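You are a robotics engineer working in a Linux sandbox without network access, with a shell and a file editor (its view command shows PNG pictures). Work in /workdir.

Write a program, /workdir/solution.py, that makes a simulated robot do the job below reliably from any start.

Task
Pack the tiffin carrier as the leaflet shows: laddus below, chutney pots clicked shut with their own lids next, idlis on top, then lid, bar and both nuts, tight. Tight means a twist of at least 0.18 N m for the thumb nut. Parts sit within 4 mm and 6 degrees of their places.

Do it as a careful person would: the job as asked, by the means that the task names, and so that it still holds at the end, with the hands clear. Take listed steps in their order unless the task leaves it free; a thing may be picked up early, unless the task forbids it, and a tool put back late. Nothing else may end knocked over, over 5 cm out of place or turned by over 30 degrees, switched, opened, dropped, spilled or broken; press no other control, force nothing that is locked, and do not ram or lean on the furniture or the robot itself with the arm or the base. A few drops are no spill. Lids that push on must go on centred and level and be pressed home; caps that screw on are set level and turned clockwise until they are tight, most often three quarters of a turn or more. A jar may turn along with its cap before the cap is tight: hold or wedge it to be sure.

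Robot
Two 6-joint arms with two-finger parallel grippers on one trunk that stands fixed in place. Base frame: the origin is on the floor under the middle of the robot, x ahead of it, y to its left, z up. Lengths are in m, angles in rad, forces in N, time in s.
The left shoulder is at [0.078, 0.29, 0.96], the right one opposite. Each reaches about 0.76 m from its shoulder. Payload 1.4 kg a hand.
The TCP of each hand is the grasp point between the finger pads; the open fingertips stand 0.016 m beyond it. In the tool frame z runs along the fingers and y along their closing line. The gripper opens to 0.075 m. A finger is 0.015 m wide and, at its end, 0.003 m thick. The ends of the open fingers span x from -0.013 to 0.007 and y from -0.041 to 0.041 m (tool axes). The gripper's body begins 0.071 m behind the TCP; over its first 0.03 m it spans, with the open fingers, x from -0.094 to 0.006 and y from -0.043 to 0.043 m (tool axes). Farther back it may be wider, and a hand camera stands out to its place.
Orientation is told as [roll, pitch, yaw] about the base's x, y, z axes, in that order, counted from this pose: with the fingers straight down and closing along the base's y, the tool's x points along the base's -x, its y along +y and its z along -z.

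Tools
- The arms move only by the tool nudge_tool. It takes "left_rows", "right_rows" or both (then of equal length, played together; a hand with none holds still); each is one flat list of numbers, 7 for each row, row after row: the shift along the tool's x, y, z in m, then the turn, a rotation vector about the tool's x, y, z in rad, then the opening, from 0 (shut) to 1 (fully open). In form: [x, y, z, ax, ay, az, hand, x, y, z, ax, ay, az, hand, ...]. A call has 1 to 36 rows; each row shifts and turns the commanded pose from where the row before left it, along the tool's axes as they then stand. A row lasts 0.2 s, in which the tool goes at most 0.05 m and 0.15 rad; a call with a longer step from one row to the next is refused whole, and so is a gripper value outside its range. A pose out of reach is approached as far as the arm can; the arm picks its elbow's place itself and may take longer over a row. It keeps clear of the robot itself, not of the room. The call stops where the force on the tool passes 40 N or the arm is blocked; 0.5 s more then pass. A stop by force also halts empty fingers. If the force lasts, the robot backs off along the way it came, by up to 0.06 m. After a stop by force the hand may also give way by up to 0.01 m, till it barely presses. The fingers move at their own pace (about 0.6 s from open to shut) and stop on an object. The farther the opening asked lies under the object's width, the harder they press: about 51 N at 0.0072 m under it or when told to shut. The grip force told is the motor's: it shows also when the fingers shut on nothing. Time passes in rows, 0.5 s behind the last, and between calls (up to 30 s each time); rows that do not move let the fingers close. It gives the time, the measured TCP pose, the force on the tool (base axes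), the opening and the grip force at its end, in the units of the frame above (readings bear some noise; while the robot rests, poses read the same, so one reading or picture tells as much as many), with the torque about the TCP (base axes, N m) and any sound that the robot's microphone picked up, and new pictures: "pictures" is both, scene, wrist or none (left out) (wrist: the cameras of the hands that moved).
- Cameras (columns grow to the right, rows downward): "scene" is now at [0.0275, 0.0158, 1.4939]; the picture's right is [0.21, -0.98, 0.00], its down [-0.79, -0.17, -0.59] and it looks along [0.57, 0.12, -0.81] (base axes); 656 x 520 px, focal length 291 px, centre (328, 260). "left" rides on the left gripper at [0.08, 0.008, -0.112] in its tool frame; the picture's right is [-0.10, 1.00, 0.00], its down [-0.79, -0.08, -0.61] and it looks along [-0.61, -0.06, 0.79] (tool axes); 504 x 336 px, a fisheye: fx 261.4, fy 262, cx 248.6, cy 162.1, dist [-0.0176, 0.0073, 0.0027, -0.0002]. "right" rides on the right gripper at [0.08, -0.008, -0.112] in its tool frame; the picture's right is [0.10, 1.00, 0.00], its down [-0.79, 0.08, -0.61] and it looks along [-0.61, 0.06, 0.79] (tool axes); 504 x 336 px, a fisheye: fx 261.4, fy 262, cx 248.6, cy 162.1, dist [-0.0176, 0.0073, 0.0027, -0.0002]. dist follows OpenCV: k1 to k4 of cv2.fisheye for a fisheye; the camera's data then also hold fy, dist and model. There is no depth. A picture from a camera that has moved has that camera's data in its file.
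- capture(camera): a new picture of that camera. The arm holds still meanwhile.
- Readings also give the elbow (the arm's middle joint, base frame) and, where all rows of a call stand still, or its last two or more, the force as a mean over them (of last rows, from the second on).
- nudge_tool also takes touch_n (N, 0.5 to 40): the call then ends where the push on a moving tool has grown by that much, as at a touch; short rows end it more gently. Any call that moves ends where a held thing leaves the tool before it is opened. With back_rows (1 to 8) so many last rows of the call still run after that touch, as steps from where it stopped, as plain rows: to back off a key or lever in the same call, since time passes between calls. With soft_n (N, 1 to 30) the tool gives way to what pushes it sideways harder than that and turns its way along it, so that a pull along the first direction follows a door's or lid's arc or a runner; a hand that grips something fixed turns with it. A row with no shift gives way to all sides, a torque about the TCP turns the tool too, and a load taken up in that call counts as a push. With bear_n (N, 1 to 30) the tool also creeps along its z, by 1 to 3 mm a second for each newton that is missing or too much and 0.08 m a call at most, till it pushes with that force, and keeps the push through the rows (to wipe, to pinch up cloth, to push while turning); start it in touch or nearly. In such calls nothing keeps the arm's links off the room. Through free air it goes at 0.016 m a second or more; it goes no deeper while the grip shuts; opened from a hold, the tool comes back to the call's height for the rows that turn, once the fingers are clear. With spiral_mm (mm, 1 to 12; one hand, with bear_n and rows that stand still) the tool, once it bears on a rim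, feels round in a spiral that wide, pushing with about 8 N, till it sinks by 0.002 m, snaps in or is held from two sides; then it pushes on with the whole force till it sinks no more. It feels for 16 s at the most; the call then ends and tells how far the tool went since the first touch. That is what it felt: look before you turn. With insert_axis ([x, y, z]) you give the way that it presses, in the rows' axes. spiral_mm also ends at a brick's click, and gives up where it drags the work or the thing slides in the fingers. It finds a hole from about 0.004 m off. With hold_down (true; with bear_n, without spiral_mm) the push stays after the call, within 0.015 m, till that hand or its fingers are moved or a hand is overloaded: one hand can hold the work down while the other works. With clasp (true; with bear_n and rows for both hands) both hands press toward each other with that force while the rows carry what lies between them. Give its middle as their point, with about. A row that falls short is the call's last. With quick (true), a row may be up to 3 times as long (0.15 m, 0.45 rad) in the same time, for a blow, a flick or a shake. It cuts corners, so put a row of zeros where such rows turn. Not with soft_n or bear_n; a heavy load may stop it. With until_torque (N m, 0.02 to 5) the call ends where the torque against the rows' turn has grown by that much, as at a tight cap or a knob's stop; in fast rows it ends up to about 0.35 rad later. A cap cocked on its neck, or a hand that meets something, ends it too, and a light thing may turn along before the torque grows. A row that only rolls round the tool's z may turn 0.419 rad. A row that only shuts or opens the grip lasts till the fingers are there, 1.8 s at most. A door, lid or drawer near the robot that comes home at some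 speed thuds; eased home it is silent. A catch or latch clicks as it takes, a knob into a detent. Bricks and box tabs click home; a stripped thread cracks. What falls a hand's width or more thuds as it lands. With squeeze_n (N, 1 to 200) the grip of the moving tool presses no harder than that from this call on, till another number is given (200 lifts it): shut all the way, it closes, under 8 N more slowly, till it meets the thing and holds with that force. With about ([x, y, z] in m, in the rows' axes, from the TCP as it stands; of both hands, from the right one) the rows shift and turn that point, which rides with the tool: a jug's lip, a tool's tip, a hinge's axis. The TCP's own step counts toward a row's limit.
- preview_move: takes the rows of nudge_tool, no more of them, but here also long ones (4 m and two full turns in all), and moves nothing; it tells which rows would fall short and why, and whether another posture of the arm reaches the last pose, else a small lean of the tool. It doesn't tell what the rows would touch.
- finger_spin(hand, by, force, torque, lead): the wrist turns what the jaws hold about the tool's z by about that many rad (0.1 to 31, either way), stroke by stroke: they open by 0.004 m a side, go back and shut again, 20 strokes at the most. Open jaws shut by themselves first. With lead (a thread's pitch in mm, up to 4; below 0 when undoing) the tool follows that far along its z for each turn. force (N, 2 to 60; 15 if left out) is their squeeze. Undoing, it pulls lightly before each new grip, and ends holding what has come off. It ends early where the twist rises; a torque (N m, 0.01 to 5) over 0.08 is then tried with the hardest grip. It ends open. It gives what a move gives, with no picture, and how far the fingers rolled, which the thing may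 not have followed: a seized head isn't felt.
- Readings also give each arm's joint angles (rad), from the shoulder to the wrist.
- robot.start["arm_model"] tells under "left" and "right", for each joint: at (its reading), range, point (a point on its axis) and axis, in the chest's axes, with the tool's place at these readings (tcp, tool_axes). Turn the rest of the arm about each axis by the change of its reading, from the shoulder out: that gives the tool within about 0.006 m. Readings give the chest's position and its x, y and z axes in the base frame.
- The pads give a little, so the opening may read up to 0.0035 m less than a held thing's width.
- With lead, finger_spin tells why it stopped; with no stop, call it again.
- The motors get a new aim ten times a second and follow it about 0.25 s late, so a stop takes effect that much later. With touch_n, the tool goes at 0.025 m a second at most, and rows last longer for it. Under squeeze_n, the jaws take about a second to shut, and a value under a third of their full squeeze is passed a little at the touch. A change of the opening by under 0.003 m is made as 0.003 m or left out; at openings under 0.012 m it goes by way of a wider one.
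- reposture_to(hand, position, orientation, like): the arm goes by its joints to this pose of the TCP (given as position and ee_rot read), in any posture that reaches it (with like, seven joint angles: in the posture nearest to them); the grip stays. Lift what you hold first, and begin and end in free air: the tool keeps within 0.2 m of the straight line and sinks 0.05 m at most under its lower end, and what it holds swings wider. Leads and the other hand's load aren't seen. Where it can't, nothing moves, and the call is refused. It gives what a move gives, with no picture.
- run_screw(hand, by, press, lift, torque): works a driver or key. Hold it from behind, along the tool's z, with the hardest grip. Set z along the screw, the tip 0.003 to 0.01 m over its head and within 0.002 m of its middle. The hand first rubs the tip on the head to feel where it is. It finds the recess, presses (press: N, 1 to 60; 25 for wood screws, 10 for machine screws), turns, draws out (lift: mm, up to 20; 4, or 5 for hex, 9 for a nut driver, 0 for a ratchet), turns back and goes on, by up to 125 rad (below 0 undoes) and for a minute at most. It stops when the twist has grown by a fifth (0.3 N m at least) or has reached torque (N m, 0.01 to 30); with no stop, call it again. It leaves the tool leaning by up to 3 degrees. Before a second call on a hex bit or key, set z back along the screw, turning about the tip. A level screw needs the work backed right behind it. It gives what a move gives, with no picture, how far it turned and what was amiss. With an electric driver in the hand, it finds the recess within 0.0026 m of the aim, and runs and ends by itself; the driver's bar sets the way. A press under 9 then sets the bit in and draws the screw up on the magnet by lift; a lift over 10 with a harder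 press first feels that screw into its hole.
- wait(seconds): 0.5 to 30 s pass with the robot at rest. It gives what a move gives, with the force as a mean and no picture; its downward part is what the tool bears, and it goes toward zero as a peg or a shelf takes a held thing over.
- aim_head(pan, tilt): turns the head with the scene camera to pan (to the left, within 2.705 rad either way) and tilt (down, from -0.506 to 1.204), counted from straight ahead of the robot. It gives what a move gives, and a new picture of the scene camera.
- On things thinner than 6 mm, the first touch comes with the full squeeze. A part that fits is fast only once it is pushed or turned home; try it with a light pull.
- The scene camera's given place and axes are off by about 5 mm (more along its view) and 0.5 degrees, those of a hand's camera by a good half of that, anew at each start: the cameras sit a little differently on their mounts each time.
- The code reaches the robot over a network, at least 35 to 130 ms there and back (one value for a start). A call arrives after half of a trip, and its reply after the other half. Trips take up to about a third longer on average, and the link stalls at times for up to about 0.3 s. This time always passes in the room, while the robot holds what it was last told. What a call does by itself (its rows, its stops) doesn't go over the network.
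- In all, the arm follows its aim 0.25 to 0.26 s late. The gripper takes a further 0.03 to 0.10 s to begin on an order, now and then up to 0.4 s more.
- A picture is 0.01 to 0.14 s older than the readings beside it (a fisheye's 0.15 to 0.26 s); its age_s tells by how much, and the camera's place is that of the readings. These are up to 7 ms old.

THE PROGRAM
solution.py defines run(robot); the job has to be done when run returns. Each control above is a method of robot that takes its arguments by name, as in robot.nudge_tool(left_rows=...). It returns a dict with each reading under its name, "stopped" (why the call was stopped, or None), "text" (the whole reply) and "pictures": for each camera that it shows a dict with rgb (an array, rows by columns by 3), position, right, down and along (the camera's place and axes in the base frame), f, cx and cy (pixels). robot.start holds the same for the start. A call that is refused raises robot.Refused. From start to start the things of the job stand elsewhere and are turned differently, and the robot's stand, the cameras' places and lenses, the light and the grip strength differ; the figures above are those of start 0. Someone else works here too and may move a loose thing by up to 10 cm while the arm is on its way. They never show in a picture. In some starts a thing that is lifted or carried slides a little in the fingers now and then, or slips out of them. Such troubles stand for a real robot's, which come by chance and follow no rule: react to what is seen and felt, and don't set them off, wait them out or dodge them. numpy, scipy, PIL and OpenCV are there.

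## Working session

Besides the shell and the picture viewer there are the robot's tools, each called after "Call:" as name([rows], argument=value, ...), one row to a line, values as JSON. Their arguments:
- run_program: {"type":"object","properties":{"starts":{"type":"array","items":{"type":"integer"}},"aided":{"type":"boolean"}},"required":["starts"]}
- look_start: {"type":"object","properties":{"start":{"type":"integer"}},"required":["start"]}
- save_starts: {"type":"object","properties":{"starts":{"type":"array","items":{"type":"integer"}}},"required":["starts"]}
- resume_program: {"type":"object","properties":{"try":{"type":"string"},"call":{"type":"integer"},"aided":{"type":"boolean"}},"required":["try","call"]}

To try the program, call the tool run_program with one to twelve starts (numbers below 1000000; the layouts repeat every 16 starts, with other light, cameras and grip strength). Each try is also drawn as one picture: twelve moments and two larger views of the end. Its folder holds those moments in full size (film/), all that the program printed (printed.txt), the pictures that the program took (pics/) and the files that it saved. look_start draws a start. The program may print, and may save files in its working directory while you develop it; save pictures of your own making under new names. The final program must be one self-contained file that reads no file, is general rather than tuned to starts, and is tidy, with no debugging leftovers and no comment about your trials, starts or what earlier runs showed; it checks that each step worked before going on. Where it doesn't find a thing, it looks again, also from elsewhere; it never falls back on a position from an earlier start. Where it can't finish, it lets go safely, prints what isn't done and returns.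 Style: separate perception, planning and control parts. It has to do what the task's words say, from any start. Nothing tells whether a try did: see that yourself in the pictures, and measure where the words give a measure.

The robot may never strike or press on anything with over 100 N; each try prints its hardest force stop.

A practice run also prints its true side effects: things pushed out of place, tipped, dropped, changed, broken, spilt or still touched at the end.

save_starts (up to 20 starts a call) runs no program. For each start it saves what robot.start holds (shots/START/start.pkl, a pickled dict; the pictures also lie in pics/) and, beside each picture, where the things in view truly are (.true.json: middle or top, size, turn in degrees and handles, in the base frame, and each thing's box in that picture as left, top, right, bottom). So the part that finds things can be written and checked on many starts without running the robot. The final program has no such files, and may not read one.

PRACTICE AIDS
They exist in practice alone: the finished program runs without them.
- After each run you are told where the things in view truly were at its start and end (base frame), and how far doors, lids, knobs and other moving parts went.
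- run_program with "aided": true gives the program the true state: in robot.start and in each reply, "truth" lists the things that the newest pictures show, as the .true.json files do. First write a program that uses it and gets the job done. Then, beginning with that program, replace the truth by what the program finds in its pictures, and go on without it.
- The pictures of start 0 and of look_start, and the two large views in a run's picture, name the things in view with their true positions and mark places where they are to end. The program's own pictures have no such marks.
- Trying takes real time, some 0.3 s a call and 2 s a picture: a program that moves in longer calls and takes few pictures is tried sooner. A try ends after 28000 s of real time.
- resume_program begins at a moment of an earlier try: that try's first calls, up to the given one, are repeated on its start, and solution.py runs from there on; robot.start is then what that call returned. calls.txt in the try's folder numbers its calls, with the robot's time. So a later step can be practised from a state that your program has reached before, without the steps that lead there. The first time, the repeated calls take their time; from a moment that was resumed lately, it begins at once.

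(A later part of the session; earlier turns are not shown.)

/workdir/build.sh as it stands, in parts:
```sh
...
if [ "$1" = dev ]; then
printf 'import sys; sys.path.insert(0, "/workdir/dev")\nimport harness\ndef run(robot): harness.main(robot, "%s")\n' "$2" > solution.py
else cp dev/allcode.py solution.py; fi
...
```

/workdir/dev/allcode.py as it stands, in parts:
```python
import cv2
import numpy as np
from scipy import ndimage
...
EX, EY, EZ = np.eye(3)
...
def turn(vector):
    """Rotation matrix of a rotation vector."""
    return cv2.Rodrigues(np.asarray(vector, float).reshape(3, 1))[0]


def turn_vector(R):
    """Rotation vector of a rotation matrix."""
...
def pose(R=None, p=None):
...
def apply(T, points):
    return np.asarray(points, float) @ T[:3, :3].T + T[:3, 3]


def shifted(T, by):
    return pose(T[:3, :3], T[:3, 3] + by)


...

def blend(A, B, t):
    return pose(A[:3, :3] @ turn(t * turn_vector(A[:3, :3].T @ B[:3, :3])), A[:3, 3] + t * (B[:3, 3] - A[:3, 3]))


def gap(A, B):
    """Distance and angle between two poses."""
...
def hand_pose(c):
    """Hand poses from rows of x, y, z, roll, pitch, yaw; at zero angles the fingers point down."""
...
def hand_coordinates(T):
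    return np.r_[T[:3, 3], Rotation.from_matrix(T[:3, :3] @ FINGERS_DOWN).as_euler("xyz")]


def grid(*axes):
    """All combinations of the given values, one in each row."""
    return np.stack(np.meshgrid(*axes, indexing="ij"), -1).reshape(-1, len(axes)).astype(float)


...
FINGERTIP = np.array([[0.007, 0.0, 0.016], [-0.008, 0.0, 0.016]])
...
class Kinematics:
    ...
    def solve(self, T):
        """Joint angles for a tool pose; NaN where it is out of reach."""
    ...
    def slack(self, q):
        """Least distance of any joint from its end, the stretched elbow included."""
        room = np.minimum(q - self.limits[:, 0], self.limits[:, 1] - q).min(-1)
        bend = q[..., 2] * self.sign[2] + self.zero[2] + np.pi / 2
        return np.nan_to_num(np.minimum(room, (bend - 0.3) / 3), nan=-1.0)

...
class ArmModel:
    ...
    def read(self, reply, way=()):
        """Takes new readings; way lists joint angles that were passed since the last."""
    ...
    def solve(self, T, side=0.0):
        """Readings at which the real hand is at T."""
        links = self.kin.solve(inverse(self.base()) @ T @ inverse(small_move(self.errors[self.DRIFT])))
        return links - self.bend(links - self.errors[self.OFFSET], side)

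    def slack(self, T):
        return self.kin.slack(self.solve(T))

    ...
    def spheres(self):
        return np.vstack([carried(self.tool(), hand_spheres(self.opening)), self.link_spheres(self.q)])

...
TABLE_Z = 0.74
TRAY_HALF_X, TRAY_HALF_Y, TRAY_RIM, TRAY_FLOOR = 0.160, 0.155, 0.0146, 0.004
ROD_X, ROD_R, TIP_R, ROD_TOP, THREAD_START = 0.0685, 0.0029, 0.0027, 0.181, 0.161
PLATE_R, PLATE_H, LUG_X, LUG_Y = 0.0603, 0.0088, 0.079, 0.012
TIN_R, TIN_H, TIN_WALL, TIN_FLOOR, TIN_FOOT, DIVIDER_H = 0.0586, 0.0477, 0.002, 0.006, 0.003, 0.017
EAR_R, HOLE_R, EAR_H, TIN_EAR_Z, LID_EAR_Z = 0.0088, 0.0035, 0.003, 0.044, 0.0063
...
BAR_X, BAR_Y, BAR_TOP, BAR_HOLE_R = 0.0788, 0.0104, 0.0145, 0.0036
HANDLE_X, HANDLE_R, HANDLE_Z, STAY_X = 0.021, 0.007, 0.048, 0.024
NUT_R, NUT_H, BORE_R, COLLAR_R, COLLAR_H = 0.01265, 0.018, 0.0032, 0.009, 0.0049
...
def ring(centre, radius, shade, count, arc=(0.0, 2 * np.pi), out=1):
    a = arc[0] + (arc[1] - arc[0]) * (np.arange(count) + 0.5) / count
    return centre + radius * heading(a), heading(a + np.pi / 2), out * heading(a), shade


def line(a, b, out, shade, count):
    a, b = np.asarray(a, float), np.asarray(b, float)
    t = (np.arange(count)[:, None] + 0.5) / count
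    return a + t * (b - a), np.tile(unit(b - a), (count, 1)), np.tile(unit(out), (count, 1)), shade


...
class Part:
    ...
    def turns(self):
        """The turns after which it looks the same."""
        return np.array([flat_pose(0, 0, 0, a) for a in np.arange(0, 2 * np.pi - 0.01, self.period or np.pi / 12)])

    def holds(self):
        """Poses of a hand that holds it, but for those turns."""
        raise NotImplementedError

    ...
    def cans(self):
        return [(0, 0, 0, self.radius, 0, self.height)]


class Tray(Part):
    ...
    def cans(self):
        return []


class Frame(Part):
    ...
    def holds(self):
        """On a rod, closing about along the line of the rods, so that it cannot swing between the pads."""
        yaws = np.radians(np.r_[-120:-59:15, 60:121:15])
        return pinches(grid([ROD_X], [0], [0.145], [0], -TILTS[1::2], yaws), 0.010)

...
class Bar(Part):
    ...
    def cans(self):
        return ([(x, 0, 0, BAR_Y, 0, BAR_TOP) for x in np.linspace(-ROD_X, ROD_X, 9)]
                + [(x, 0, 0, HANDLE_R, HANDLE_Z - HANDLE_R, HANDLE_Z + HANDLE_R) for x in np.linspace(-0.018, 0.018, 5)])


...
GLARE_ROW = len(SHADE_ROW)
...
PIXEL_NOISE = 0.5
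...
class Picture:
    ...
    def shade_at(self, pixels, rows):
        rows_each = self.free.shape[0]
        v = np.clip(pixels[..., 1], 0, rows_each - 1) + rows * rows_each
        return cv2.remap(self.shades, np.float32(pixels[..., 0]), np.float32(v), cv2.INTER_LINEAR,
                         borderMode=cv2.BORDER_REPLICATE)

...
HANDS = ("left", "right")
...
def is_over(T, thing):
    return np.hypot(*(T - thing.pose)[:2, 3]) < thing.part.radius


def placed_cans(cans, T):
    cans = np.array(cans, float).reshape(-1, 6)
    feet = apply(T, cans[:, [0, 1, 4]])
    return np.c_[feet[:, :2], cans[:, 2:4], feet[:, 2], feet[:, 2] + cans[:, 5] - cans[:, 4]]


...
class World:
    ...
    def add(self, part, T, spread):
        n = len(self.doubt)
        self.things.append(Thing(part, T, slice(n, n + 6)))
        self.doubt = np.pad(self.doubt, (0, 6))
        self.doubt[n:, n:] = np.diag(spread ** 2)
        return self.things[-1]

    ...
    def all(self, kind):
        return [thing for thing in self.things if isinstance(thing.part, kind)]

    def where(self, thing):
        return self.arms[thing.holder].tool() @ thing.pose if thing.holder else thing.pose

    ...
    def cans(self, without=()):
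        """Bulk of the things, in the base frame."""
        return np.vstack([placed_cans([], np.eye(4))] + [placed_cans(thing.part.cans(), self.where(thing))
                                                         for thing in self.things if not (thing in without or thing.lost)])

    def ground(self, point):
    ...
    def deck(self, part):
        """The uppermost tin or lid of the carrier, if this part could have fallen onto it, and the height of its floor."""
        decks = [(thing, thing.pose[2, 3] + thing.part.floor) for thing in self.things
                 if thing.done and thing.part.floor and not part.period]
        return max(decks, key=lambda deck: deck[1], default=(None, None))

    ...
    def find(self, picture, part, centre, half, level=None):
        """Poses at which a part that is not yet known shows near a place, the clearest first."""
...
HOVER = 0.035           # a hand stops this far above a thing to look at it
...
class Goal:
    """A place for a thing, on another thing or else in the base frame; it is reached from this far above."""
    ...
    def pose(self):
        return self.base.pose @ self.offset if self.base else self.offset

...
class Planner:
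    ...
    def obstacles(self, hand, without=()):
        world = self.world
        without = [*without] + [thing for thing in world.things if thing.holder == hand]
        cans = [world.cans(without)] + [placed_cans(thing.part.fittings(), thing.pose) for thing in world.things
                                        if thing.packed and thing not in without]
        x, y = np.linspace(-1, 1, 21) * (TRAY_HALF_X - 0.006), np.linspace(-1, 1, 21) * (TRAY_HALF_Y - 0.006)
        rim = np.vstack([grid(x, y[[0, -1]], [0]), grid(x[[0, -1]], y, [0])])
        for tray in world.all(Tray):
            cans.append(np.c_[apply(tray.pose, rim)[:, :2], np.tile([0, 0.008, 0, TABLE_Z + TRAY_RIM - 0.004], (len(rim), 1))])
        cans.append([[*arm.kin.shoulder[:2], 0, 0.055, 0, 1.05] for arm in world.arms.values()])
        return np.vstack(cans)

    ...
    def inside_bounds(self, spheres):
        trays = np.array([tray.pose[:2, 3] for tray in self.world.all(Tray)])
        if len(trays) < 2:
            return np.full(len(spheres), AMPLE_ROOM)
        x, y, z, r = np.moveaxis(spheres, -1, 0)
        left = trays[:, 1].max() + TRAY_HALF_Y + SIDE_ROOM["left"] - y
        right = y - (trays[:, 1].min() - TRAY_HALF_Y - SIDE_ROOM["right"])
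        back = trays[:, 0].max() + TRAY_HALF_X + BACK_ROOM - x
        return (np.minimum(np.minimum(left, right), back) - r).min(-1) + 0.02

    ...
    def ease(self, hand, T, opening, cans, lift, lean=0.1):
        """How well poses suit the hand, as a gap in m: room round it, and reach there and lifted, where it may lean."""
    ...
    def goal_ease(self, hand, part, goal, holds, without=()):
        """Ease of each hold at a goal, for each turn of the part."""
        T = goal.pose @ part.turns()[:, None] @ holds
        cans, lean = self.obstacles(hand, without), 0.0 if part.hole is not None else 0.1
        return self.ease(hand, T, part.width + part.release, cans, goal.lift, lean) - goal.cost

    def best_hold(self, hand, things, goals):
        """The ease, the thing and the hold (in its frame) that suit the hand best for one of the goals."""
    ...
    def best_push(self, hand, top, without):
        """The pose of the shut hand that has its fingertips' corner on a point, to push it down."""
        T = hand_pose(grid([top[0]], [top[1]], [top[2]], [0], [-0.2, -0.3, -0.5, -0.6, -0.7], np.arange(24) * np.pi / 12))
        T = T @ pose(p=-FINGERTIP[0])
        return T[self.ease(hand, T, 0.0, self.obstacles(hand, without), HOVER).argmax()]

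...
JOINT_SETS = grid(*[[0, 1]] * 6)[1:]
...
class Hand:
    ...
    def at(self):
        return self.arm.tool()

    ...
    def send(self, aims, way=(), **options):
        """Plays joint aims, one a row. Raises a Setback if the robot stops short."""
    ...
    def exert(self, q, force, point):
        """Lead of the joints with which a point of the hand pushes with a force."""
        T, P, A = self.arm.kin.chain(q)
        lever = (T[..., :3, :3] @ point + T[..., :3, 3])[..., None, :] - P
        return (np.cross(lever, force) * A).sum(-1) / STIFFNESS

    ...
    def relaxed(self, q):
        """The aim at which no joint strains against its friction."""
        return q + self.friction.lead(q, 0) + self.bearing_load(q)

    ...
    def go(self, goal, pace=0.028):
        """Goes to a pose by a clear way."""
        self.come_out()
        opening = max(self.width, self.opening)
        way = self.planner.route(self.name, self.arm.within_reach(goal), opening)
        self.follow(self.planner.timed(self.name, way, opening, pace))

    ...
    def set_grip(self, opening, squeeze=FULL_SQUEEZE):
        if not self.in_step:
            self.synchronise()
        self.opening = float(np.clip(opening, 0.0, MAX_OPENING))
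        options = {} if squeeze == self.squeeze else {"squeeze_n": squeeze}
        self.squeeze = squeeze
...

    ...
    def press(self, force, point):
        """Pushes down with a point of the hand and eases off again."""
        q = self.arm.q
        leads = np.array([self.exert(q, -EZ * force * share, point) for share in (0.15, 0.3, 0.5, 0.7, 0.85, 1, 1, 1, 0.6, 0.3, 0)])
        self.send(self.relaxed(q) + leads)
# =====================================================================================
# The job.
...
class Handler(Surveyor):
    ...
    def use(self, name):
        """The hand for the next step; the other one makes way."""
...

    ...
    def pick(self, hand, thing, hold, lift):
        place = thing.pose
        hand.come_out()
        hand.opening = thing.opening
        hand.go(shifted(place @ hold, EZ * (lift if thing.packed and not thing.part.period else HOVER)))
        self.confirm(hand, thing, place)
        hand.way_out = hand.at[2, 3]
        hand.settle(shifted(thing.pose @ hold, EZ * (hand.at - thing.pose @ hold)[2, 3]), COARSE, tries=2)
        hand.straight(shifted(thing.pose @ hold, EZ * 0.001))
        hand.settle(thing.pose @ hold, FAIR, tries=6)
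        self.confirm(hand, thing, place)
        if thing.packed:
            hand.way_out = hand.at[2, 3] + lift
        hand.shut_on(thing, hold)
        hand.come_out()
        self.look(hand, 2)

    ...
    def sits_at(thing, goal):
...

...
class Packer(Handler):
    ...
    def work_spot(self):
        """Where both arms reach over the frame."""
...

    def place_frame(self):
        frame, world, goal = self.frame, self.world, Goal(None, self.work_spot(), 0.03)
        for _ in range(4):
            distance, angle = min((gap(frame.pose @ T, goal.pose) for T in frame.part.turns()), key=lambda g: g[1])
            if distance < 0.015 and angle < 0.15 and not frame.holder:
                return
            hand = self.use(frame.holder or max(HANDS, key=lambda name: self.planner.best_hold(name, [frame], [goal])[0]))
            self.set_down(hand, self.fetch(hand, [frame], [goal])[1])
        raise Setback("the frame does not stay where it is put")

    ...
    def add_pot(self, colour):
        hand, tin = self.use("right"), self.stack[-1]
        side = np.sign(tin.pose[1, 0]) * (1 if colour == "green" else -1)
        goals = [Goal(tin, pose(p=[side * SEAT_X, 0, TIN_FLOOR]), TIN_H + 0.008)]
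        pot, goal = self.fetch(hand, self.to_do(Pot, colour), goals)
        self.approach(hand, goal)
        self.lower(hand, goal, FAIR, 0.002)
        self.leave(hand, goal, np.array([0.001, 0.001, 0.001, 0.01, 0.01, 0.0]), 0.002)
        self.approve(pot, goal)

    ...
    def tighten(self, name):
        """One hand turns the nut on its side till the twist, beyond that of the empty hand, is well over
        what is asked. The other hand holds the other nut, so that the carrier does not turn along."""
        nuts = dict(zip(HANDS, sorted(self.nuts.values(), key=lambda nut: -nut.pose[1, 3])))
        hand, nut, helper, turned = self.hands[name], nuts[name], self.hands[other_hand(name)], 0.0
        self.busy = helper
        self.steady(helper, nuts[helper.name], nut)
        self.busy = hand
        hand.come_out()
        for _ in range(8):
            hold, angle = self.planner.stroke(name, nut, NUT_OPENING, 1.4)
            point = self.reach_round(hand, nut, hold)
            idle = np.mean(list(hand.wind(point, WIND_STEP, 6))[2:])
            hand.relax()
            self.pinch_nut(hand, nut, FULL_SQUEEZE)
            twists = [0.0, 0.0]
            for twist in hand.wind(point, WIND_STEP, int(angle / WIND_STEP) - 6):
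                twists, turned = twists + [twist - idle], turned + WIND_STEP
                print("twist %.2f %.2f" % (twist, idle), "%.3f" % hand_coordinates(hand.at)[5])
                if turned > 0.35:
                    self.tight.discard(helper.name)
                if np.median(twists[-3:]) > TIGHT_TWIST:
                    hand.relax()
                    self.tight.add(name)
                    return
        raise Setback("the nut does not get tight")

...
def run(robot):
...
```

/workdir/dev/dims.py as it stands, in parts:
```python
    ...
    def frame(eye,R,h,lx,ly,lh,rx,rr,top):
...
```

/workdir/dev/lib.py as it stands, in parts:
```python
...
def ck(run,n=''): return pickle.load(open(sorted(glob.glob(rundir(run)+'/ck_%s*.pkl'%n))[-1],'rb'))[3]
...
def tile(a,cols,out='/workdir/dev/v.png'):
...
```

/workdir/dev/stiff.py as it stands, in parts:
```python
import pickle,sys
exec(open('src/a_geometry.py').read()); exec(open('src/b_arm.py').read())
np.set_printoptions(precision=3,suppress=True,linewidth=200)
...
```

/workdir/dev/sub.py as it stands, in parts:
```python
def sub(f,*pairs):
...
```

```bash
cd /workdir; export OMP_NUM_THREADS=1 OPENBLAS_NUM_THREADS=1; cat > /tmp/e.py <<'E'
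import sys; sys.path.insert(0,'/workdir/dev')
from sub import *
sub('i_steps.py', '''        hand.opening = thing.opening
        hand.go(shifted(place @ hold, EZ * (lift if thing.packed and not thing.part.period else HOVER)))
''', '''        hand.opening = min(hand.opening, thing.opening)
        hand.go(shifted(place @ hold, EZ * (lift if thing.packed and not thing.part.period else HOVER)))
        hand.set_grip(thing.opening, hand.squeeze)
''')
sub('j_pack.py', '''                print("twist %.2f %.2f" % (twist, idle), "%.3f" % hand_coordinates(hand.at)[5])
''', '', '''np.array([0.001, 0.001, 0.001, 0.01, 0.01, 0.0]), 0.002)''', '''np.array([0.001, 0.001, 0.001, 0.01, 0.01, 0.0]), 0.0025)''')
E
python3 /tmp/e.py; ./build.sh dev steps; cat > dev/unused.py <<'E'
import ast,re,collections
src=open('/workdir/dev/allcode.py').read(); t=ast.parse(src)
uses=collections.Counter(); defs=set()
for n in ast.walk(t):
    if isinstance(n,ast.Name): (defs.add(n.id) if isinstance(n.ctx,ast.Store) else uses.update([n.id]))
    if isinstance(n,ast.Attribute): (defs.add(n.attr) if isinstance(n.ctx,ast.Store) else uses.update([n.attr]))
    if isinstance(n,(ast.FunctionDef,ast.ClassDef)): defs.add(n.name)
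print('unused', sorted(d for d in defs if not uses[d] and not d.startswith('_')))
for n in ast.walk(t):
    if isinstance(n,ast.FunctionDef):
        loads={m.id for m in ast.walk(n) if isinstance(m,ast.Name) and isinstance(m.ctx,ast.Load)}
        st={m.id for m in ast.walk(n) if isinstance(m,ast.Name) and isinstance(m.ctx,ast.Store)}|{a.arg for a in n.args.args}
        u=[s for s in st-loads if s not in('self','_')]
        if u: print(n.name,u)
print('longest', max(map(len,src.split('\n'))), sum(len(l)>120 for l in src.split('\n')))
E
python3 dev/unused.py; cat src/d_picture.py
```

```text
unused ['STAY_X', 'TIN_FOOT', 'blend', 'run']
outline ['eye']
outline ['eye']
outline ['eye']
outline ['eye']
inside_bounds ['z']
place_frame ['world']
longest 132 22
# =====================================================================================
# Perception 1: single pictures. Finds the edges of a part and fits its pose to them.
# =====================================================================================

SHADES = {"orange": (0.7, 0.0, -0.7), "pale": (0.0, 0.7, -0.7), "green": (-0.5, 0.8, -0.3),
          "red": (0.8, -0.4, -0.4), "purple": (-0.5, -0.3, 0.8), "dark": (-0.4, -0.3, -0.7)}
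SHADE_ROW = {name: i for i, name in enumerate([*SHADES, "steel", "shiny"])}
GLARE_ROW = len(SHADE_ROW)
TRAY_RGB = np.array([105.0, 92.0, 141.0])
HUES = {"purple": (0.13, 0.40), "wood": (0.33, -0.25), "orange": (0.56, -0.85), "red": (0.95, 0.0),
        "green": (-0.45, -0.5), "grey": (0.0, 0.0)}     # log of red and of blue over green
LEAST_CONTRAST = np.array([5.0, 2.5, 3.0, 4.0, 6.0, 7.0, 2.5, 2.5])   # of an edge, for each shade
PIXEL_NOISE = 0.5
FEWEST_POINTS = 12      # of an outline, from which anything can be told


def joined(edges):
    points, along, out = (np.vstack([edge[i] for edge in edges]) for i in range(3))
    return points, along, out, np.concatenate([np.full(len(edge[0]), SHADE_ROW[edge[3]]) for edge in edges])


def hidden(points, eye, cans, margin):
    """Which points cannot be seen from the eye because a can, grown by the margin, is in the way."""
    if len(cans) == 0:
        return np.zeros(len(points), bool)
    d = (eye - points)[:, None]
    o = points[:, None, :2] - cans[:, :2]
    a, b, c = (d[..., :2] ** 2).sum(-1) + 1e-12, (o * d[..., :2]).sum(-1), (o ** 2).sum(-1)

    def crossing(radius):
        root = np.sqrt(np.maximum(b * b - a * (c - np.maximum(radius, 0) ** 2), 0))
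        return (-b - root) / a, (-b + root) / a

    rise = np.maximum(d[..., 2], 1e-6)
    first, last = crossing(cans[:, 3] + margin)
    first = np.maximum(np.maximum(first, (cans[:, 4] - margin - points[:, 2:]) / rise), 0)
    last = np.minimum(np.minimum(last, (cans[:, 5] + margin - points[:, 2:]) / rise), 1)
    bore_first, bore_last = crossing(np.where(cans[:, 2] > 0, cans[:, 2] - margin, 0))
    return ((first < last) & ~((first >= bore_first) & (last <= bore_last))).any(1)


def colour_gains(shot):
    """Gains that give the trays their usual colour, and the number of pixels they rest on."""
    rgb = cv2.GaussianBlur(np.asarray(shot["rgb"], np.float32)[..., :3], (0, 0), 1.5)
    r, g, b = np.moveaxis(np.log(rgb + 6), 2, 0)
    purple = (r + b - 2 * g > 0.3) & (b > r) & (g > 3.5)
    if purple.sum() < 500:
        return np.ones(3), 0
    return TRAY_RGB / np.median(rgb[purple], 0), int(purple.sum())


class Picture:
    def __init__(self, camera, shot, gains):
        self.camera = camera
        self.stated = camera_pose(shot)
        self.focal = np.array([shot["f"], shot.get("fy", shot["f"])], float)
        self.centre = np.array([shot["cx"], shot["cy"]], float)
        self.fisheye = shot.get("dist")
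        self.rgb = cv2.GaussianBlur(np.asarray(shot["rgb"], np.float32)[..., :3], (0, 0), 0.7) * np.float32(gains)
        chroma = np.linalg.norm(self.rgb - self.rgb.mean(2, keepdims=True), axis=2)
        level = (self.rgb / np.float32(gains)).mean(2)
        glare = 0.45 * np.log(level + 20) + 0.4 * np.clip((level - 230) / 20, 0, 1)     # px by which bright things swell
        self.shades = np.vstack([self.rgb @ np.float32(v) for v in SHADES.values()] + [-chroma, -chroma, glare])
        self.free = np.zeros(self.rgb.shape[:2], np.uint8)
        self.free[3:-3, 3:-3] = 1
        if self.fisheye is not None:
            v, u = np.indices(self.free.shape)
            self.free[np.hypot(u - self.centre[0], v - self.centre[1]) > self.focal[0]] = 0

    def lens(self, angle):
        square, k = np.minimum(angle ** 2, 2.5), self.fisheye
        return 1 + square * (k[0] + square * (k[1] + square * (k[2] + square * k[3])))

    def pixel(self, points):
        """Pixels of points that are given in the camera's frame."""
        if self.fisheye is None:
            return points[..., :2] / np.maximum(points[..., 2:], 1e-3) * self.focal + self.centre
        r = np.hypot(points[..., 0], points[..., 1]) + 1e-12
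        angle = np.arctan2(r, points[..., 2])
        return points[..., :2] * (angle * self.lens(angle) / r)[..., None] * self.focal + self.centre

    def ray(self, pixels):
        m = (np.asarray(pixels, float) - self.centre) / self.focal
        if self.fisheye is None:
            return unit(np.concatenate([m, np.ones_like(m[..., :1])], -1))
        angle = r = np.linalg.norm(m, axis=-1) + 1e-12
        for _ in range(4):
            angle = r / self.lens(angle)
        return np.concatenate([m * (np.sin(angle) / r)[..., None], np.cos(angle)[..., None]], -1)

    def cover(self, spheres, margin):
        """Marks what lies behind these spheres (camera's frame) as out of sight."""
        distance = np.linalg.norm(spheres[:, :3], axis=1)
        near = (spheres[:, 2] > 0.25 * distance) & (distance > 1.3 * spheres[:, 3])
        sizes = self.focal[0] * spheres[:, 3] / (distance if self.fisheye is not None else np.abs(spheres[:, 2]) + 1e-6)
        for at, size in zip(self.pixel(spheres[near, :3]), sizes[near]):
            cv2.circle(self.free, (int(round(at[0])), int(round(at[1]))), int(1.05 * size + margin), 0, -1)

    def index(self, pixels):
        return tuple(np.clip(np.round(pixels[..., i]), 0, self.free.shape[1 - i] - 1).astype(int) for i in (1, 0))

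    def is_free(self, pixels):
        return self.free[self.index(pixels)] > 0

    def has_colour(self, pixels, colour):
        rgb = self.rgb[self.index(pixels)]
        level, logs = rgb.mean(-1), np.log(rgb + 6)
        hue = logs[..., [0, 2]] - logs[..., 1:2]
        nearest = np.array(list(HUES))[np.linalg.norm(hue[..., None, :] - list(HUES.values()), axis=-1).argmin(-1)]
        if colour == "white":
            return (nearest == "grey") & (level > 115)
        if colour == "black":
            return ((nearest == "grey") | (nearest == "purple")) & (level < 60)
        return nearest == colour

    def line_strength(self, points, across):
        """How clearly a thin line runs through these points (camera's frame)."""
        at = [self.pixel(points + k * across) for k in (-0.003, -0.0007, 0.0007, 0.003)]
        levels = np.log(np.array([self.rgb[self.index(a)].mean(-1) + 10 for a in at]))
        return np.abs(np.diff(levels, axis=0)).sum(0) - np.abs(levels[0] - levels[3]), self.is_free(at[1])

    def shade_at(self, pixels, rows):
        rows_each = self.free.shape[0]
        v = np.clip(pixels[..., 1], 0, rows_each - 1) + rows * rows_each
        return cv2.remap(self.shades, np.float32(pixels[..., 0]), np.float32(v), cv2.INTER_LINEAR,
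                         borderMode=cv2.BORDER_REPLICATE)

    def project_edges(self, points, along, out):
        """Pixels, tangents and outward normals of edge points given in the camera's frame."""
        at = self.pixel(points)
        tangent = unit(self.pixel(points + 1e-4 * along) - at)
        normal = tangent[..., ::-1] * [1, -1]
        normal *= np.sign((normal * (self.pixel(points + 1e-4 * out) - at)).sum(-1, keepdims=True) + 1e-15)
        return at, tangent, normal

    def falls(self, scan, tangent, rows):
        """How fast a shade falls outward along each scan line."""
        profile = sum(self.shade_at(scan + k * tangent[:, None], rows) for k in (-1.2, 0.0, 1.2)) / 3
        return (profile[:, :-4] - profile[:, 4:]) / 2

    @staticmethod
    def best_peaks(fall, least, steps, weights):
        before, middle, after = fall[:, :-2], fall[:, 1:-1], fall[:, 2:]
        score = np.where((middle >= before) & (middle > after) & (middle > least), middle, 0) * weights
        best = np.arange(len(fall)), score.argmax(1)
        fine = 0.25 * (before - after)[best] / np.minimum((before - 2 * middle + after)[best], -1e-6)
        return steps[best[1]] + fine, score[best] > 0

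    def seek_edges(self, at, tangent, normal, rows, reach, lenient=True):
        """How far outward the best edge lies from each pixel, within reach; NaN where there is none.
        If lenient, a step in brightness will do where a coloured part has its own colour behind it."""
        steps = np.arange(-reach - 1.5, reach + 1.6, 0.5)
        scan, steps = at[:, None] + steps[:, None] * normal[:, None], steps[3:-3]
        weights = self.is_free(scan[:, 3:-3]) * np.exp(-0.5 * (steps / reach) ** 2)
        fall, bright = self.falls(scan, tangent, rows[:, None]), 110 * np.abs(self.falls(scan, tangent, GLARE_ROW))
        fall = np.where(rows[:, None] == SHADE_ROW["shiny"], np.hypot(np.maximum(fall, 0), bright), fall)
        offset, found = self.best_peaks(fall, LEAST_CONTRAST[rows, None], steps, weights)
        grey_offset, on_grey = self.best_peaks(bright, 2.5, steps, weights)
        on_grey &= ~found & ((rows == SHADE_ROW["steel"]) & (reach < 3.6) | (rows < SHADE_ROW["purple"]) & lenient)
        offset, found = np.where(on_grey, grey_offset, offset), found | on_grey
        inner, outer = self.shade_at(at[:, None] + (offset[:, None] + [-2.5, 2.5])[..., None] * normal[:, None], GLARE_ROW).T
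        return np.where(found, offset - (inner - outer), np.nan)


def rough_tray_pose(picture, guess, doubt):
    """The pose near a poor guess that has purple inside the tray's rim and wood round it, and its doubt."""
    points, _, out, _ = joined(Tray().outline(None))
    pixels = np.moveaxis(np.indices(picture.free.shape)[::-1], 0, -1)
    signs = (np.float32(picture.has_colour(pixels, "purple")) - picture.has_colour(pixels, "wood")) * picture.free
    dice, best, spread = np.random.default_rng(0), np.zeros(6), 1.5 * doubt
    for margin in (0.024, 0.016, 0.010, 0.007, 0.005, 0.004):
        offs = dice.multivariate_normal(best, spread, 700, check_valid="ignore")
        R = Rotation.from_rotvec(offs[:, 3:]).as_matrix().transpose(0, 2, 1)
        scores = -0.002 * (offs @ np.linalg.pinv(doubt) * offs).sum(1)
        for k in (-1.0, -0.4, 0.4, 1.0):
            seen = apply(guess, (points + k * margin * out) @ R + offs[:, None, :3])
            scores -= np.sign(k) * signs[picture.index(picture.pixel(seen))].mean(1) / 4
        elite = offs[np.argsort(-scores)[:35]]
        best, spread = elite.mean(0), 1.5 * np.cov(elite.T) + 0.002 * doubt
    return guess @ small_move(best), spread + 0.01 * doubt


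class Sighting:
    """The pose of a part in the camera's frame, fitted to its edges in one picture."""

    def __init__(self, picture, part, guess, doubt, shown, lenient=True):
        self.pose, self.support, self.share = guess, 0, 0.0
        self.expected = self.marks = 0      # points in view, and those of them that tell how it is turned
        reach = None
        while reach != 2.0:
            R = self.pose[:3, :3]
            points, along, out, rows = (a[shown] for a in joined(part.outline(inverse(self.pose)[:3, 3])))
            seen = apply(self.pose, points)
            at, tangent, normal = picture.project_edges(seen, along @ R.T, out @ R.T)
            scale = picture.focal[0] / np.linalg.norm(seen, axis=1)
            if reach is None:
                reach = self.first_reach(points, scale, doubt)
            else:
                reach = max(0.6 * reach, 2.0)
            free = picture.is_free(at)
            offset = picture.seek_edges(at, tangent, normal, rows, reach, lenient)
            found = free & ~np.isnan(offset)
            self.expected = int(free.sum())
            if found.sum() < 6:
                return
            edge = at[found] + offset[found, None] * normal[found]
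            planes = unit(np.cross(picture.ray(edge), along[found] @ R.T))
            planes *= (np.sign((planes * (out[found] @ R.T)).sum(1)) * scale[found])[:, None]
            spacing = np.median(np.linalg.norm(np.diff(at, axis=0), axis=1))
            for width in (reach / 2, reach / 3, max(reach / 5, 0.6)):
                miss = (planes * apply(self.pose, points[found])).sum(1)
                local = planes @ self.pose[:3, :3]
                J = np.c_[local, np.cross(points[found], local)]
                weight = min(spacing / 3, 1.0) / (1 + (miss / (2 * width)) ** 2) ** 2 / max(width * 0.8, PIXEL_NOISE) ** 2
                H, slope = self.information(J, miss, weight, normal[found])
                moved = move_of(inverse(guess) @ self.pose)
                step = doubt @ np.linalg.solve(np.eye(6) + H @ doubt, H @ moved - slope) - moved
                self.pose = guess @ small_move(moved + step)
        values, axes = np.linalg.eigh(H)
        sure = values > 1e-9 * values[-1]
        self.rows = (axes[:, sure] * np.sqrt(values[sure])).T
        self.rest = -(axes[:, sure] / np.sqrt(values[sure])).T @ (slope + H @ step)
        miss = miss + J @ step
        agreeing = np.abs(miss - np.clip(np.median(miss), -0.6, 0.6)) < 0.8
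        self.support = int(agreeing.sum())
        self.share = self.support / self.expected
        telling = np.flatnonzero(shown) >= part.plain
        self.marks, matched = int((telling & free).sum()), int(agreeing[telling[found]].sum())
        if self.marks >= FEWEST_POINTS and matched < 0.28 * self.marks:
            self.share = matched / self.marks

    @staticmethod
    def first_reach(points, scale, doubt):
        spread = [np.trace(G @ doubt @ G.T) for G in (np.c_[np.eye(3), -skew(p)] for p in points[::7])]
        return float(np.clip(2.0 * np.sqrt(max(spread)) * np.median(scale), 3.5, 40.0))

    @staticmethod
    def information(J, miss, weight, normals):
        """Normal equations, less what a common bias of the edges or of the shape could explain."""
        bias = np.c_[0.25 * np.ones(len(J)), 0.12 * normals, J * np.r_[[0.00012] * 3, [0.002] * 3]]
        A = np.c_[J, miss]
        cross = A.T @ (bias * weight[:, None])
        M = A.T @ (A * weight[:, None]) - cross @ np.linalg.solve(np.eye(9) + bias.T @ (bias * weight[:, None]), cross.T)
        return M[:6, :6], M[:6, 6]
```

```bash
cd /workdir; grep -n "STAY_X\|TIN_FOOT\|blend" dev/*.py | grep -v allcode | head; awk 'length>120 {print FILENAME": "FNR": "$0}' src/*.py
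```

```text
src/c_parts.py: 299:                 + [(x, 0, 0, HANDLE_R, HANDLE_Z - HANDLE_R, HANDLE_Z + HANDLE_R) for x in np.linspace(-0.018, 0.018, 5)])
src/c_parts.py: 320:         return [ring(EZ * NUT_H, NUT_R, "steel", 18, (a + 1.9, a + 2 * np.pi - 1.9)), ring(EZ * NUT_H, BORE_R, "dark", 10),
src/d_picture.py: 62:         glare = 0.45 * np.log(level + 20) + 0.4 * np.clip((level - 230) / 20, 0, 1)     # px by which bright things swell
src/d_picture.py: 161:         inner, outer = self.shade_at(at[:, None] + (offset[:, None] + [-2.5, 2.5])[..., None] * normal[:, None], GLARE_ROW).T
src/d_picture.py: 214:                 weight = min(spacing / 3, 1.0) / (1 + (miss / (2 * width)) ** 2) ** 2 / max(width * 0.8, PIXEL_NOISE) ** 2
src/d_picture.py: 243:         M = A.T @ (A * weight[:, None]) - cross @ np.linalg.solve(np.eye(9) + bias.T @ (bias * weight[:, None]), cross.T)
src/e_world.py: 115:                                                          for thing in self.things if not (thing in without or thing.lost)])
src/e_world.py: 126:         """The uppermost tin or lid of the carrier, if this part could have fallen onto it, and the height of its floor."""
src/e_world.py: 387:             found = [T for T in self.find(picture, thing.part, deck.pose[:3, 3], deck.part.radius, level) if is_over(T, deck)]
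src/e_world.py: 414:         walls = [line(-0.05 * a + EZ * DIVIDER_H, 0.05 * a + EZ * DIVIDER_H, b, "steel", 40) for a, b in ((EX, EY), (EY, EX))]
src/f_plan.py: 22:     points = np.vstack([ring(np.array([x, y, z]), r, "", max(6, int((r + 0.002) / 0.0016)))[0] for x, y, z, r in circles])
src/f_plan.py: 115:             cans.append(np.c_[apply(tray.pose, rim)[:, :2], np.tile([0, 0.008, 0, TABLE_Z + TRAY_RIM - 0.004], (len(rim), 1))])
src/f_plan.py: 150:         near = np.flatnonzero(np.abs(spheres[..., 1, None] - np.percentile(other[:, 1], [0, 50, 100])).min((1, 2)) < 0.18)
src/f_plan.py: 172:             return np.maximum((wanted - gaps).max(-1), 0) + 0.4 * np.maximum(min(0.06, *end_slack) - 0.005 - slack.min(-1), 0)
src/f_plan.py: 281:             at_start = self.ease(hand, thing.pose @ turns[:, None] @ holds, thing.opening, self.obstacles(hand, [thing]), HOVER)
src/f_plan.py: 289:         T = hand_pose(grid([top[0]], [top[1]], [top[2]], [0], [-0.2, -0.3, -0.5, -0.6, -0.7], np.arange(24) * np.pi / 12))
src/g_control.py: 47:         self.stick[index] = np.clip(self.stick[index] + 0.55 * np.abs(side) * np.clip(short, -0.006, 0.006), -0.012, 0.014)
src/g_control.py: 275:         costs = (((error - steps @ J.T) ** 2).sum(1) + (weights * (0.0007 ** 2 * JOINT_SETS + (0.25 * steps) ** 2)).sum(1))
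src/g_control.py: 360:         leads = np.array([self.exert(q, -EZ * force * share, point) for share in (0.15, 0.3, 0.5, 0.7, 0.85, 1, 1, 1, 0.6, 0.3, 0)])
src/j_pack.py: 51:             hand = self.use(frame.holder or max(HANDS, key=lambda name: self.planner.best_hold(name, [frame], [goal])[0]))
src/j_pack.py: 78:         if things[0].packed and any(self.sits_at(things[0], Goal(tin, pose(p=place + EZ * TIN_FLOOR), 0.0)) for place in places):
src/j_pack.py: 83:         goals = min(quarters, key=lambda goals: self.planner.goal_ease(hand.name, part, goals[1], part.holds(), things).max())
```

```bash
cd /workdir; export OMP_NUM_THREADS=1 OPENBLAS_NUM_THREADS=1; cp dev/allcode.py /tmp/allcode_before.py; cat > /tmp/e.py <<'E'
import sys; sys.path.insert(0,'/workdir/dev')
from sub import *
sub('a_geometry.py', '''def blend(A, B, t):
    return pose(A[:3, :3] @ turn(t * turn_vector(A[:3, :3].T @ B[:3, :3])), A[:3, 3] + t * (B[:3, 3] - A[:3, 3]))


''', '', '''import cv2
''', '''"""Packs the tiffin carrier as its leaflet shows.

The parts are found by fitting their outlines to the pictures, which also calibrates the
two soft arms. The file runs from the bottom up: geometry, arm model, parts, perception,
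planning, control, handling, and the steps of the leaflet. The entry point is run(robot).
"""

import cv2
''')
sub('c_parts.py', '''TIN_R, TIN_H, TIN_WALL, TIN_FLOOR, TIN_FOOT, DIVIDER_H = 0.0586, 0.0477, 0.002, 0.006, 0.003, 0.017''',
 '''TIN_R, TIN_H, TIN_WALL, TIN_FLOOR, DIVIDER_H = 0.0586, 0.0477, 0.002, 0.006, 0.017''',
 '''HANDLE_X, HANDLE_R, HANDLE_Z, STAY_X = 0.021, 0.007, 0.048, 0.024''', '''HANDLE_X, HANDLE_R, HANDLE_Z = 0.021, 0.007, 0.048''',
 '''        return ([(x, 0, 0, BAR_Y, 0, BAR_TOP) for x in np.linspace(-ROD_X, ROD_X, 9)]
                + [(x, 0, 0, HANDLE_R, HANDLE_Z - HANDLE_R, HANDLE_Z + HANDLE_R) for x in np.linspace(-0.018, 0.018, 5)])''',
 '''        bottom, top = HANDLE_Z - HANDLE_R, HANDLE_Z + HANDLE_R
        return ([(x, 0, 0, BAR_Y, 0, BAR_TOP) for x in np.linspace(-ROD_X, ROD_X, 9)]
                + [(x, 0, 0, HANDLE_R, bottom, top) for x in np.linspace(-0.018, 0.018, 5)])''',
 '''        return [ring(EZ * NUT_H, NUT_R, "steel", 18, (a + 1.9, a + 2 * np.pi - 1.9)), ring(EZ * NUT_H, BORE_R, "dark", 10),
                (r * out + z * EZ, np.cross(EZ, out), out, "dark")]''',
 '''        return [ring(EZ * NUT_H, NUT_R, "steel", 18, (a + 1.9, a + 2 * np.pi - 1.9)),
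                ring(EZ * NUT_H, BORE_R, "dark", 10),
                (r * out + z * EZ, np.cross(EZ, out), out, "dark")]''')
sub('d_picture.py', '''        glare = 0.45 * np.log(level + 20) + 0.4 * np.clip((level - 230) / 20, 0, 1)     # px by which bright things swell
''', '''        # by so many pixels bright things swell
        glare = 0.45 * np.log(level + 20) + 0.4 * np.clip((level - 230) / 20, 0, 1)
''', '''        inner, outer = self.shade_at(at[:, None] + (offset[:, None] + [-2.5, 2.5])[..., None] * normal[:, None], GLARE_ROW).T
''', '''        flanks = at[:, None] + (offset[:, None] + [-2.5, 2.5])[..., None] * normal[:, None]
        inner, outer = self.shade_at(flanks, GLARE_ROW).T
''', '''                weight = min(spacing / 3, 1.0) / (1 + (miss / (2 * width)) ** 2) ** 2 / max(width * 0.8, PIXEL_NOISE) ** 2
''', '''                noise = max(width * 0.8, PIXEL_NOISE)
                weight = min(spacing / 3, 1.0) / (1 + (miss / (2 * width)) ** 2) ** 2 / noise ** 2
''', '''        cross = A.T @ (bias * weight[:, None])
        M = A.T @ (A * weight[:, None]) - cross @ np.linalg.solve(np.eye(9) + bias.T @ (bias * weight[:, None]), cross.T)
''', '''        weighted = bias * weight[:, None]
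        cross = A.T @ weighted
        M = A.T @ (A * weight[:, None]) - cross @ np.linalg.solve(np.eye(9) + bias.T @ weighted, cross.T)
''')
sub('e_world.py', '''        return np.vstack([placed_cans([], np.eye(4))] + [placed_cans(thing.part.cans(), self.where(thing))
                                                         for thing in self.things if not (thing in without or thing.lost)])
''', '''        things = [thing for thing in self.things if not (thing in without or thing.lost)]
        return np.vstack([np.zeros((0, 6))] + [placed_cans(thing.part.cans(), self.where(thing)) for thing in things])
''', '''"""The uppermost tin or lid of the carrier, if this part could have fallen onto it, and the height of its floor."""''',
'''"""The carrier's uppermost tin or lid, if this part could have fallen onto it, and the height of its floor."""''',
'''            found = [T for T in self.find(picture, thing.part, deck.pose[:3, 3], deck.part.radius, level) if is_over(T, deck)]
''', '''            found = self.find(picture, thing.part, deck.pose[:3, 3], deck.part.radius, level)
            found = [T for T in found if is_over(T, deck)]
''', '''        walls = [line(-0.05 * a + EZ * DIVIDER_H, 0.05 * a + EZ * DIVIDER_H, b, "steel", 40) for a, b in ((EX, EY), (EY, EX))]
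''', '''        walls = [line(-0.05 * a + EZ * DIVIDER_H, 0.05 * a + EZ * DIVIDER_H, b, "steel", 40)
                 for a, b in ((EX, EY), (EY, EX))]
''')
sub('f_plan.py', '''    points = np.vstack([ring(np.array([x, y, z]), r, "", max(6, int((r + 0.002) / 0.0016)))[0] for x, y, z, r in circles])
''', '''    points = np.vstack([ring(np.array([x, y, z]), r, "", max(6, int((r + 0.002) / 0.0016)))[0]
                        for x, y, z, r in circles])
''', '''        for tray in world.all(Tray):
            cans.append(np.c_[apply(tray.pose, rim)[:, :2], np.tile([0, 0.008, 0, TABLE_Z + TRAY_RIM - 0.004], (len(rim), 1))])
''', '''        sizes = np.tile([0, 0.008, 0, TABLE_Z + TRAY_RIM - 0.004], (len(rim), 1))
        cans += [np.c_[apply(tray.pose, rim)[:, :2], sizes] for tray in world.all(Tray)]
''', '''        near = np.flatnonzero(np.abs(spheres[..., 1, None] - np.percentile(other[:, 1], [0, 50, 100])).min((1, 2)) < 0.18)
''', '''        across = np.abs(spheres[..., 1, None] - np.percentile(other[:, 1], [0, 50, 100])).min((1, 2))
        near = np.flatnonzero(across < 0.18)
''', '''            return np.maximum((wanted - gaps).max(-1), 0) + 0.4 * np.maximum(min(0.06, *end_slack) - 0.005 - slack.min(-1), 0)
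''', '''            strain = min(0.06, *end_slack) - 0.005 - slack.min(-1)
            return np.maximum((wanted - gaps).max(-1), 0) + 0.4 * np.maximum(strain, 0)
''', '''            at_start = self.ease(hand, thing.pose @ turns[:, None] @ holds, thing.opening, self.obstacles(hand, [thing]), HOVER)
''', '''            cans = self.obstacles(hand, [thing])
            at_start = self.ease(hand, thing.pose @ turns[:, None] @ holds, thing.opening, cans, HOVER)
''', '''        T = hand_pose(grid([top[0]], [top[1]], [top[2]], [0], [-0.2, -0.3, -0.5, -0.6, -0.7], np.arange(24) * np.pi / 12))
        T = T @ pose(p=-FINGERTIP[0])
''', '''        leans, yaws = [-0.2, -0.3, -0.5, -0.6, -0.7], np.arange(24) * np.pi / 12
        T = hand_pose(grid(*top[:, None], [0], leans, yaws)) @ pose(p=-FINGERTIP[0])
''', '''        x, y, z, r = np.moveaxis(spheres, -1, 0)
        left =''', '''        x, y, _, r = np.moveaxis(spheres, -1, 0)
        left =''')
sub('g_control.py', '''        self.stick[index] = np.clip(self.stick[index] + 0.55 * np.abs(side) * np.clip(short, -0.006, 0.006), -0.012, 0.014)
''', '''        change = 0.55 * np.abs(side) * np.clip(short, -0.006, 0.006)
        self.stick[index] = np.clip(self.stick[index] + change, -0.012, 0.014)
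''', '''        costs = (((error - steps @ J.T) ** 2).sum(1) + (weights * (0.0007 ** 2 * JOINT_SETS + (0.25 * steps) ** 2)).sum(1))
''', '''        scatter = 0.0007 ** 2 * JOINT_SETS + (0.25 * steps) ** 2
        costs = ((error - steps @ J.T) ** 2).sum(1) + (weights * scatter).sum(1)
''', '''        q = self.arm.q
        leads = np.array([self.exert(q, -EZ * force * share, point) for share in (0.15, 0.3, 0.5, 0.7, 0.85, 1, 1, 1, 0.6, 0.3, 0)])
        self.send(self.relaxed(q) + leads)
''', '''        q, shares = self.arm.q, (0.15, 0.3, 0.5, 0.7, 0.85, 1, 1, 1, 0.6, 0.3, 0)
        self.send(self.relaxed(q) + np.outer(shares, self.exert(q, -EZ * force, point)))


''')
sub('j_pack.py', '''        frame, world, goal = self.frame, self.world, Goal(None, self.work_spot(), 0.03)
''', '''        frame, goal = self.frame, Goal(None, self.work_spot(), 0.03)
''', '''            hand = self.use(frame.holder or max(HANDS, key=lambda name: self.planner.best_hold(name, [frame], [goal])[0]))
''', '''            name = frame.holder or max(HANDS, key=lambda name: self.planner.best_hold(name, [frame], [goal])[0])
            hand = self.use(name)
''', '''        if things[0].packed and any(self.sits_at(things[0], Goal(tin, pose(p=place + EZ * TIN_FLOOR), 0.0)) for place in places):
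''', '''        rests = [Goal(tin, pose(p=place + EZ * TIN_FLOOR), 0.0) for place in places]
        if things[0].packed and any(self.sits_at(things[0], rest) for rest in rests):
''', '''        goals = min(quarters, key=lambda goals: self.planner.goal_ease(hand.name, part, goals[1], part.holds(), things).max())
''', '''        goals = min(quarters, key=lambda g: self.planner.goal_ease(hand.name, part, g[1], part.holds(), things).max())
''')
E
python3 /tmp/e.py; ./build.sh dev steps; python3 dev/unused.py; grep -n -B3 "^# =====" dev/allcode.py | grep -v "^--" | awk -F'[-:]' '{print}' | head -70; cat > /tmp/t.py <<'E'
exec(open('/workdir/dev/lib.py').read())
import importlib.util
sp=importlib.util.spec_from_file_location('old','/tmp/allcode_before.py'); old=importlib.util.module_from_spec(sp); sp.loader.exec_module(old)
job=ck('028_start39','0270'); pl=job.planner
pot=job.world.all(Pot)[0]; top=apply(pot.pose,EZ*.035)
print(np.abs(pl.best_push('right',top,[pot])-old.Planner.best_push(pl,'right',top,[pot])).max(), np.abs(pl.obstacles('right')-old.Planner.obstacles(pl,'right')).max(), np.abs(job.world.cans()-old.World.cans(job.world)).max())
E
python3 /tmp/t.py
```

```text
unused ['run']
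outline ['eye']
outline ['eye']
outline ['eye']
outline ['eye']
longest 120 0
27-    """The robot ended a move early."""
28-
29-
30:# =====================================================================================
31-# Geometry helpers. A pose is a 4 x 4 matrix; lengths are in m, angles in rad.
32:# =====================================================================================
168-    return np.stack(np.meshgrid(*axes, indexing="ij"), -1).reshape(-1, len(axes)).astype(float)
169-
170-
171:# =====================================================================================
172-# Arm model: ideal kinematics, and the errors that lie between readings and real hand.
173:# =====================================================================================
389-                          -joints * self.side, adjoint(self.tool()), np.zeros((6, 6))])
390-
391-
392:# =====================================================================================
394-# line of the rods. An outline is a list of edges: points, directions along the edge,
395-# outward directions, and the shade in which the part stands out from what lies behind.
396-# Its bulk is a list of upright cans: x, y, inner radius, outer radius, bottom, top.
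397:# =====================================================================================
717-        return [(0, 0, 0, COLLAR_R, 0, COLLAR_H), (0, 0, 0, NUT_R, COLLAR_H, NUT_H)]
718-
719-
720:# =====================================================================================
721-# Perception 1: single pictures. Finds the edges of a part and fits its pose to them.
722:# =====================================================================================
967-        return M[:6, :6], M[:6, 6]
968-
969-
970:# =====================================================================================
971-# Perception 2: the world. One Kalman filter holds the errors of both arms, of the scene
972-# camera and of every thing's pose, so each picture calibrates the robot as well.
973:# =====================================================================================
1393-        return float(means[0] - means[1])
1394-
1395-
1396:# =====================================================================================
1397-# Planning: room for the hand, ways between poses, viewpoints, and how to hold things.
1398-# A hand pose is planned as x, y, z, roll, pitch, yaw (see hand_pose).
1399:# =====================================================================================
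1740-            ease += 0.008 * np.minimum(outward, 0.5)
1741-        i, j = np.unravel_index(ease.argmax(), ease.shape)
1742-        return goals[i].moved(thing.part.turns()[j])
1743:# =====================================================================================
1744-# Control. The joints are soft and stick: long moves lead each joint by its friction,
1745-# and the last millimetre is made with short pulses.
1746:# =====================================================================================
2104-        self.send(self.relaxed(q) + np.outer(shares, self.exert(q, -EZ * force, point)))
2105-
2106-
2107:# =====================================================================================
2108-# The job.
2109:# =====================================================================================
2216-        self.park(hand)
2217-
2218-
2219:# =====================================================================================
2220-# Handling: picking things up, fitting them, and making good what goes wrong.
2221:# =====================================================================================
2503-                print(f"the hands are not clear: {trouble}")
2504-
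2505-
2506:# =====================================================================================
2507-# The steps of the leaflet.
2508:# =====================================================================================Traceback (most recent call last):
  File "/tmp/t.py", line 6, in <module>
    print(np.abs(pl.best_push('right',top,[pot])-old.Planner.best_push(pl,'right',top,[pot])).max(), np.abs(pl.obstacles('right')-old.Planner.obstacles(pl,'right')).max(), np.abs(job.world.cans()-old.World.cans(job.world)).max())
                                                                                                            ~~~~~~~~~~~~~~~~~~~~~^~~~~~~~~~~~~~~~~~~~~~~~~~~~~~~~~~
ValueError: operands could not be broadcast together with shapes (291,6) (123,6) 
```

```bash
cd /workdir; export OMP_NUM_THREADS=1 OPENBLAS_NUM_THREADS=1; printf '\n\n' >> src/f_plan.py; cat > /tmp/e.py <<'E'
import sys; sys.path.insert(0,'/workdir/dev')
from sub import *
sub('h_job.py', '# The job.\n', '# Surveying: looking round for the trays, the frame and the parts.\n')
E
python3 /tmp/e.py; ./build.sh dev steps; cat > /tmp/t.py <<'E'
exec(open('/workdir/dev/lib.py').read())
src=open('/tmp/allcode_before.py').read()
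ns={}; exec(src,ns)
for k in ('Tray','Pot','Nut'): ns[k]=globals()[k]
job=ck('028_start39','0270'); pl=job.planner
pot=job.world.all(Pot)[0]; top=apply(pot.pose,EZ*.035)
print(np.abs(pl.best_push('right',top,[pot])-ns['Planner'].best_push(pl,'right',top,[pot])).max(), np.abs(pl.obstacles('right')-ns['Planner'].obstacles(pl,'right')).max(), np.abs(job.world.cans()-ns['World'].cans(job.world)).max())
E
python3 /tmp/t.py; ./build.sh; wc solution.py; grep -n "print(" solution.py; grep -n "open(\|import " solution.py; cp solution.py dev/sol_v1.py
```

```text
0.0 0.0 0.0
  2787  16148 134799 solution.py
2482:                print(latest)
2505:                print(f"the hands are not clear: {trouble}")
2784:        print("the tiffin carrier is packed")
2786:        print(f"{trouble}; not done: " + ", ".join(name for name, *_ in steps))
8:import cv2
9:import numpy as np
10:from scipy import ndimage
11:from scipy.spatial.transform import Rotation
```

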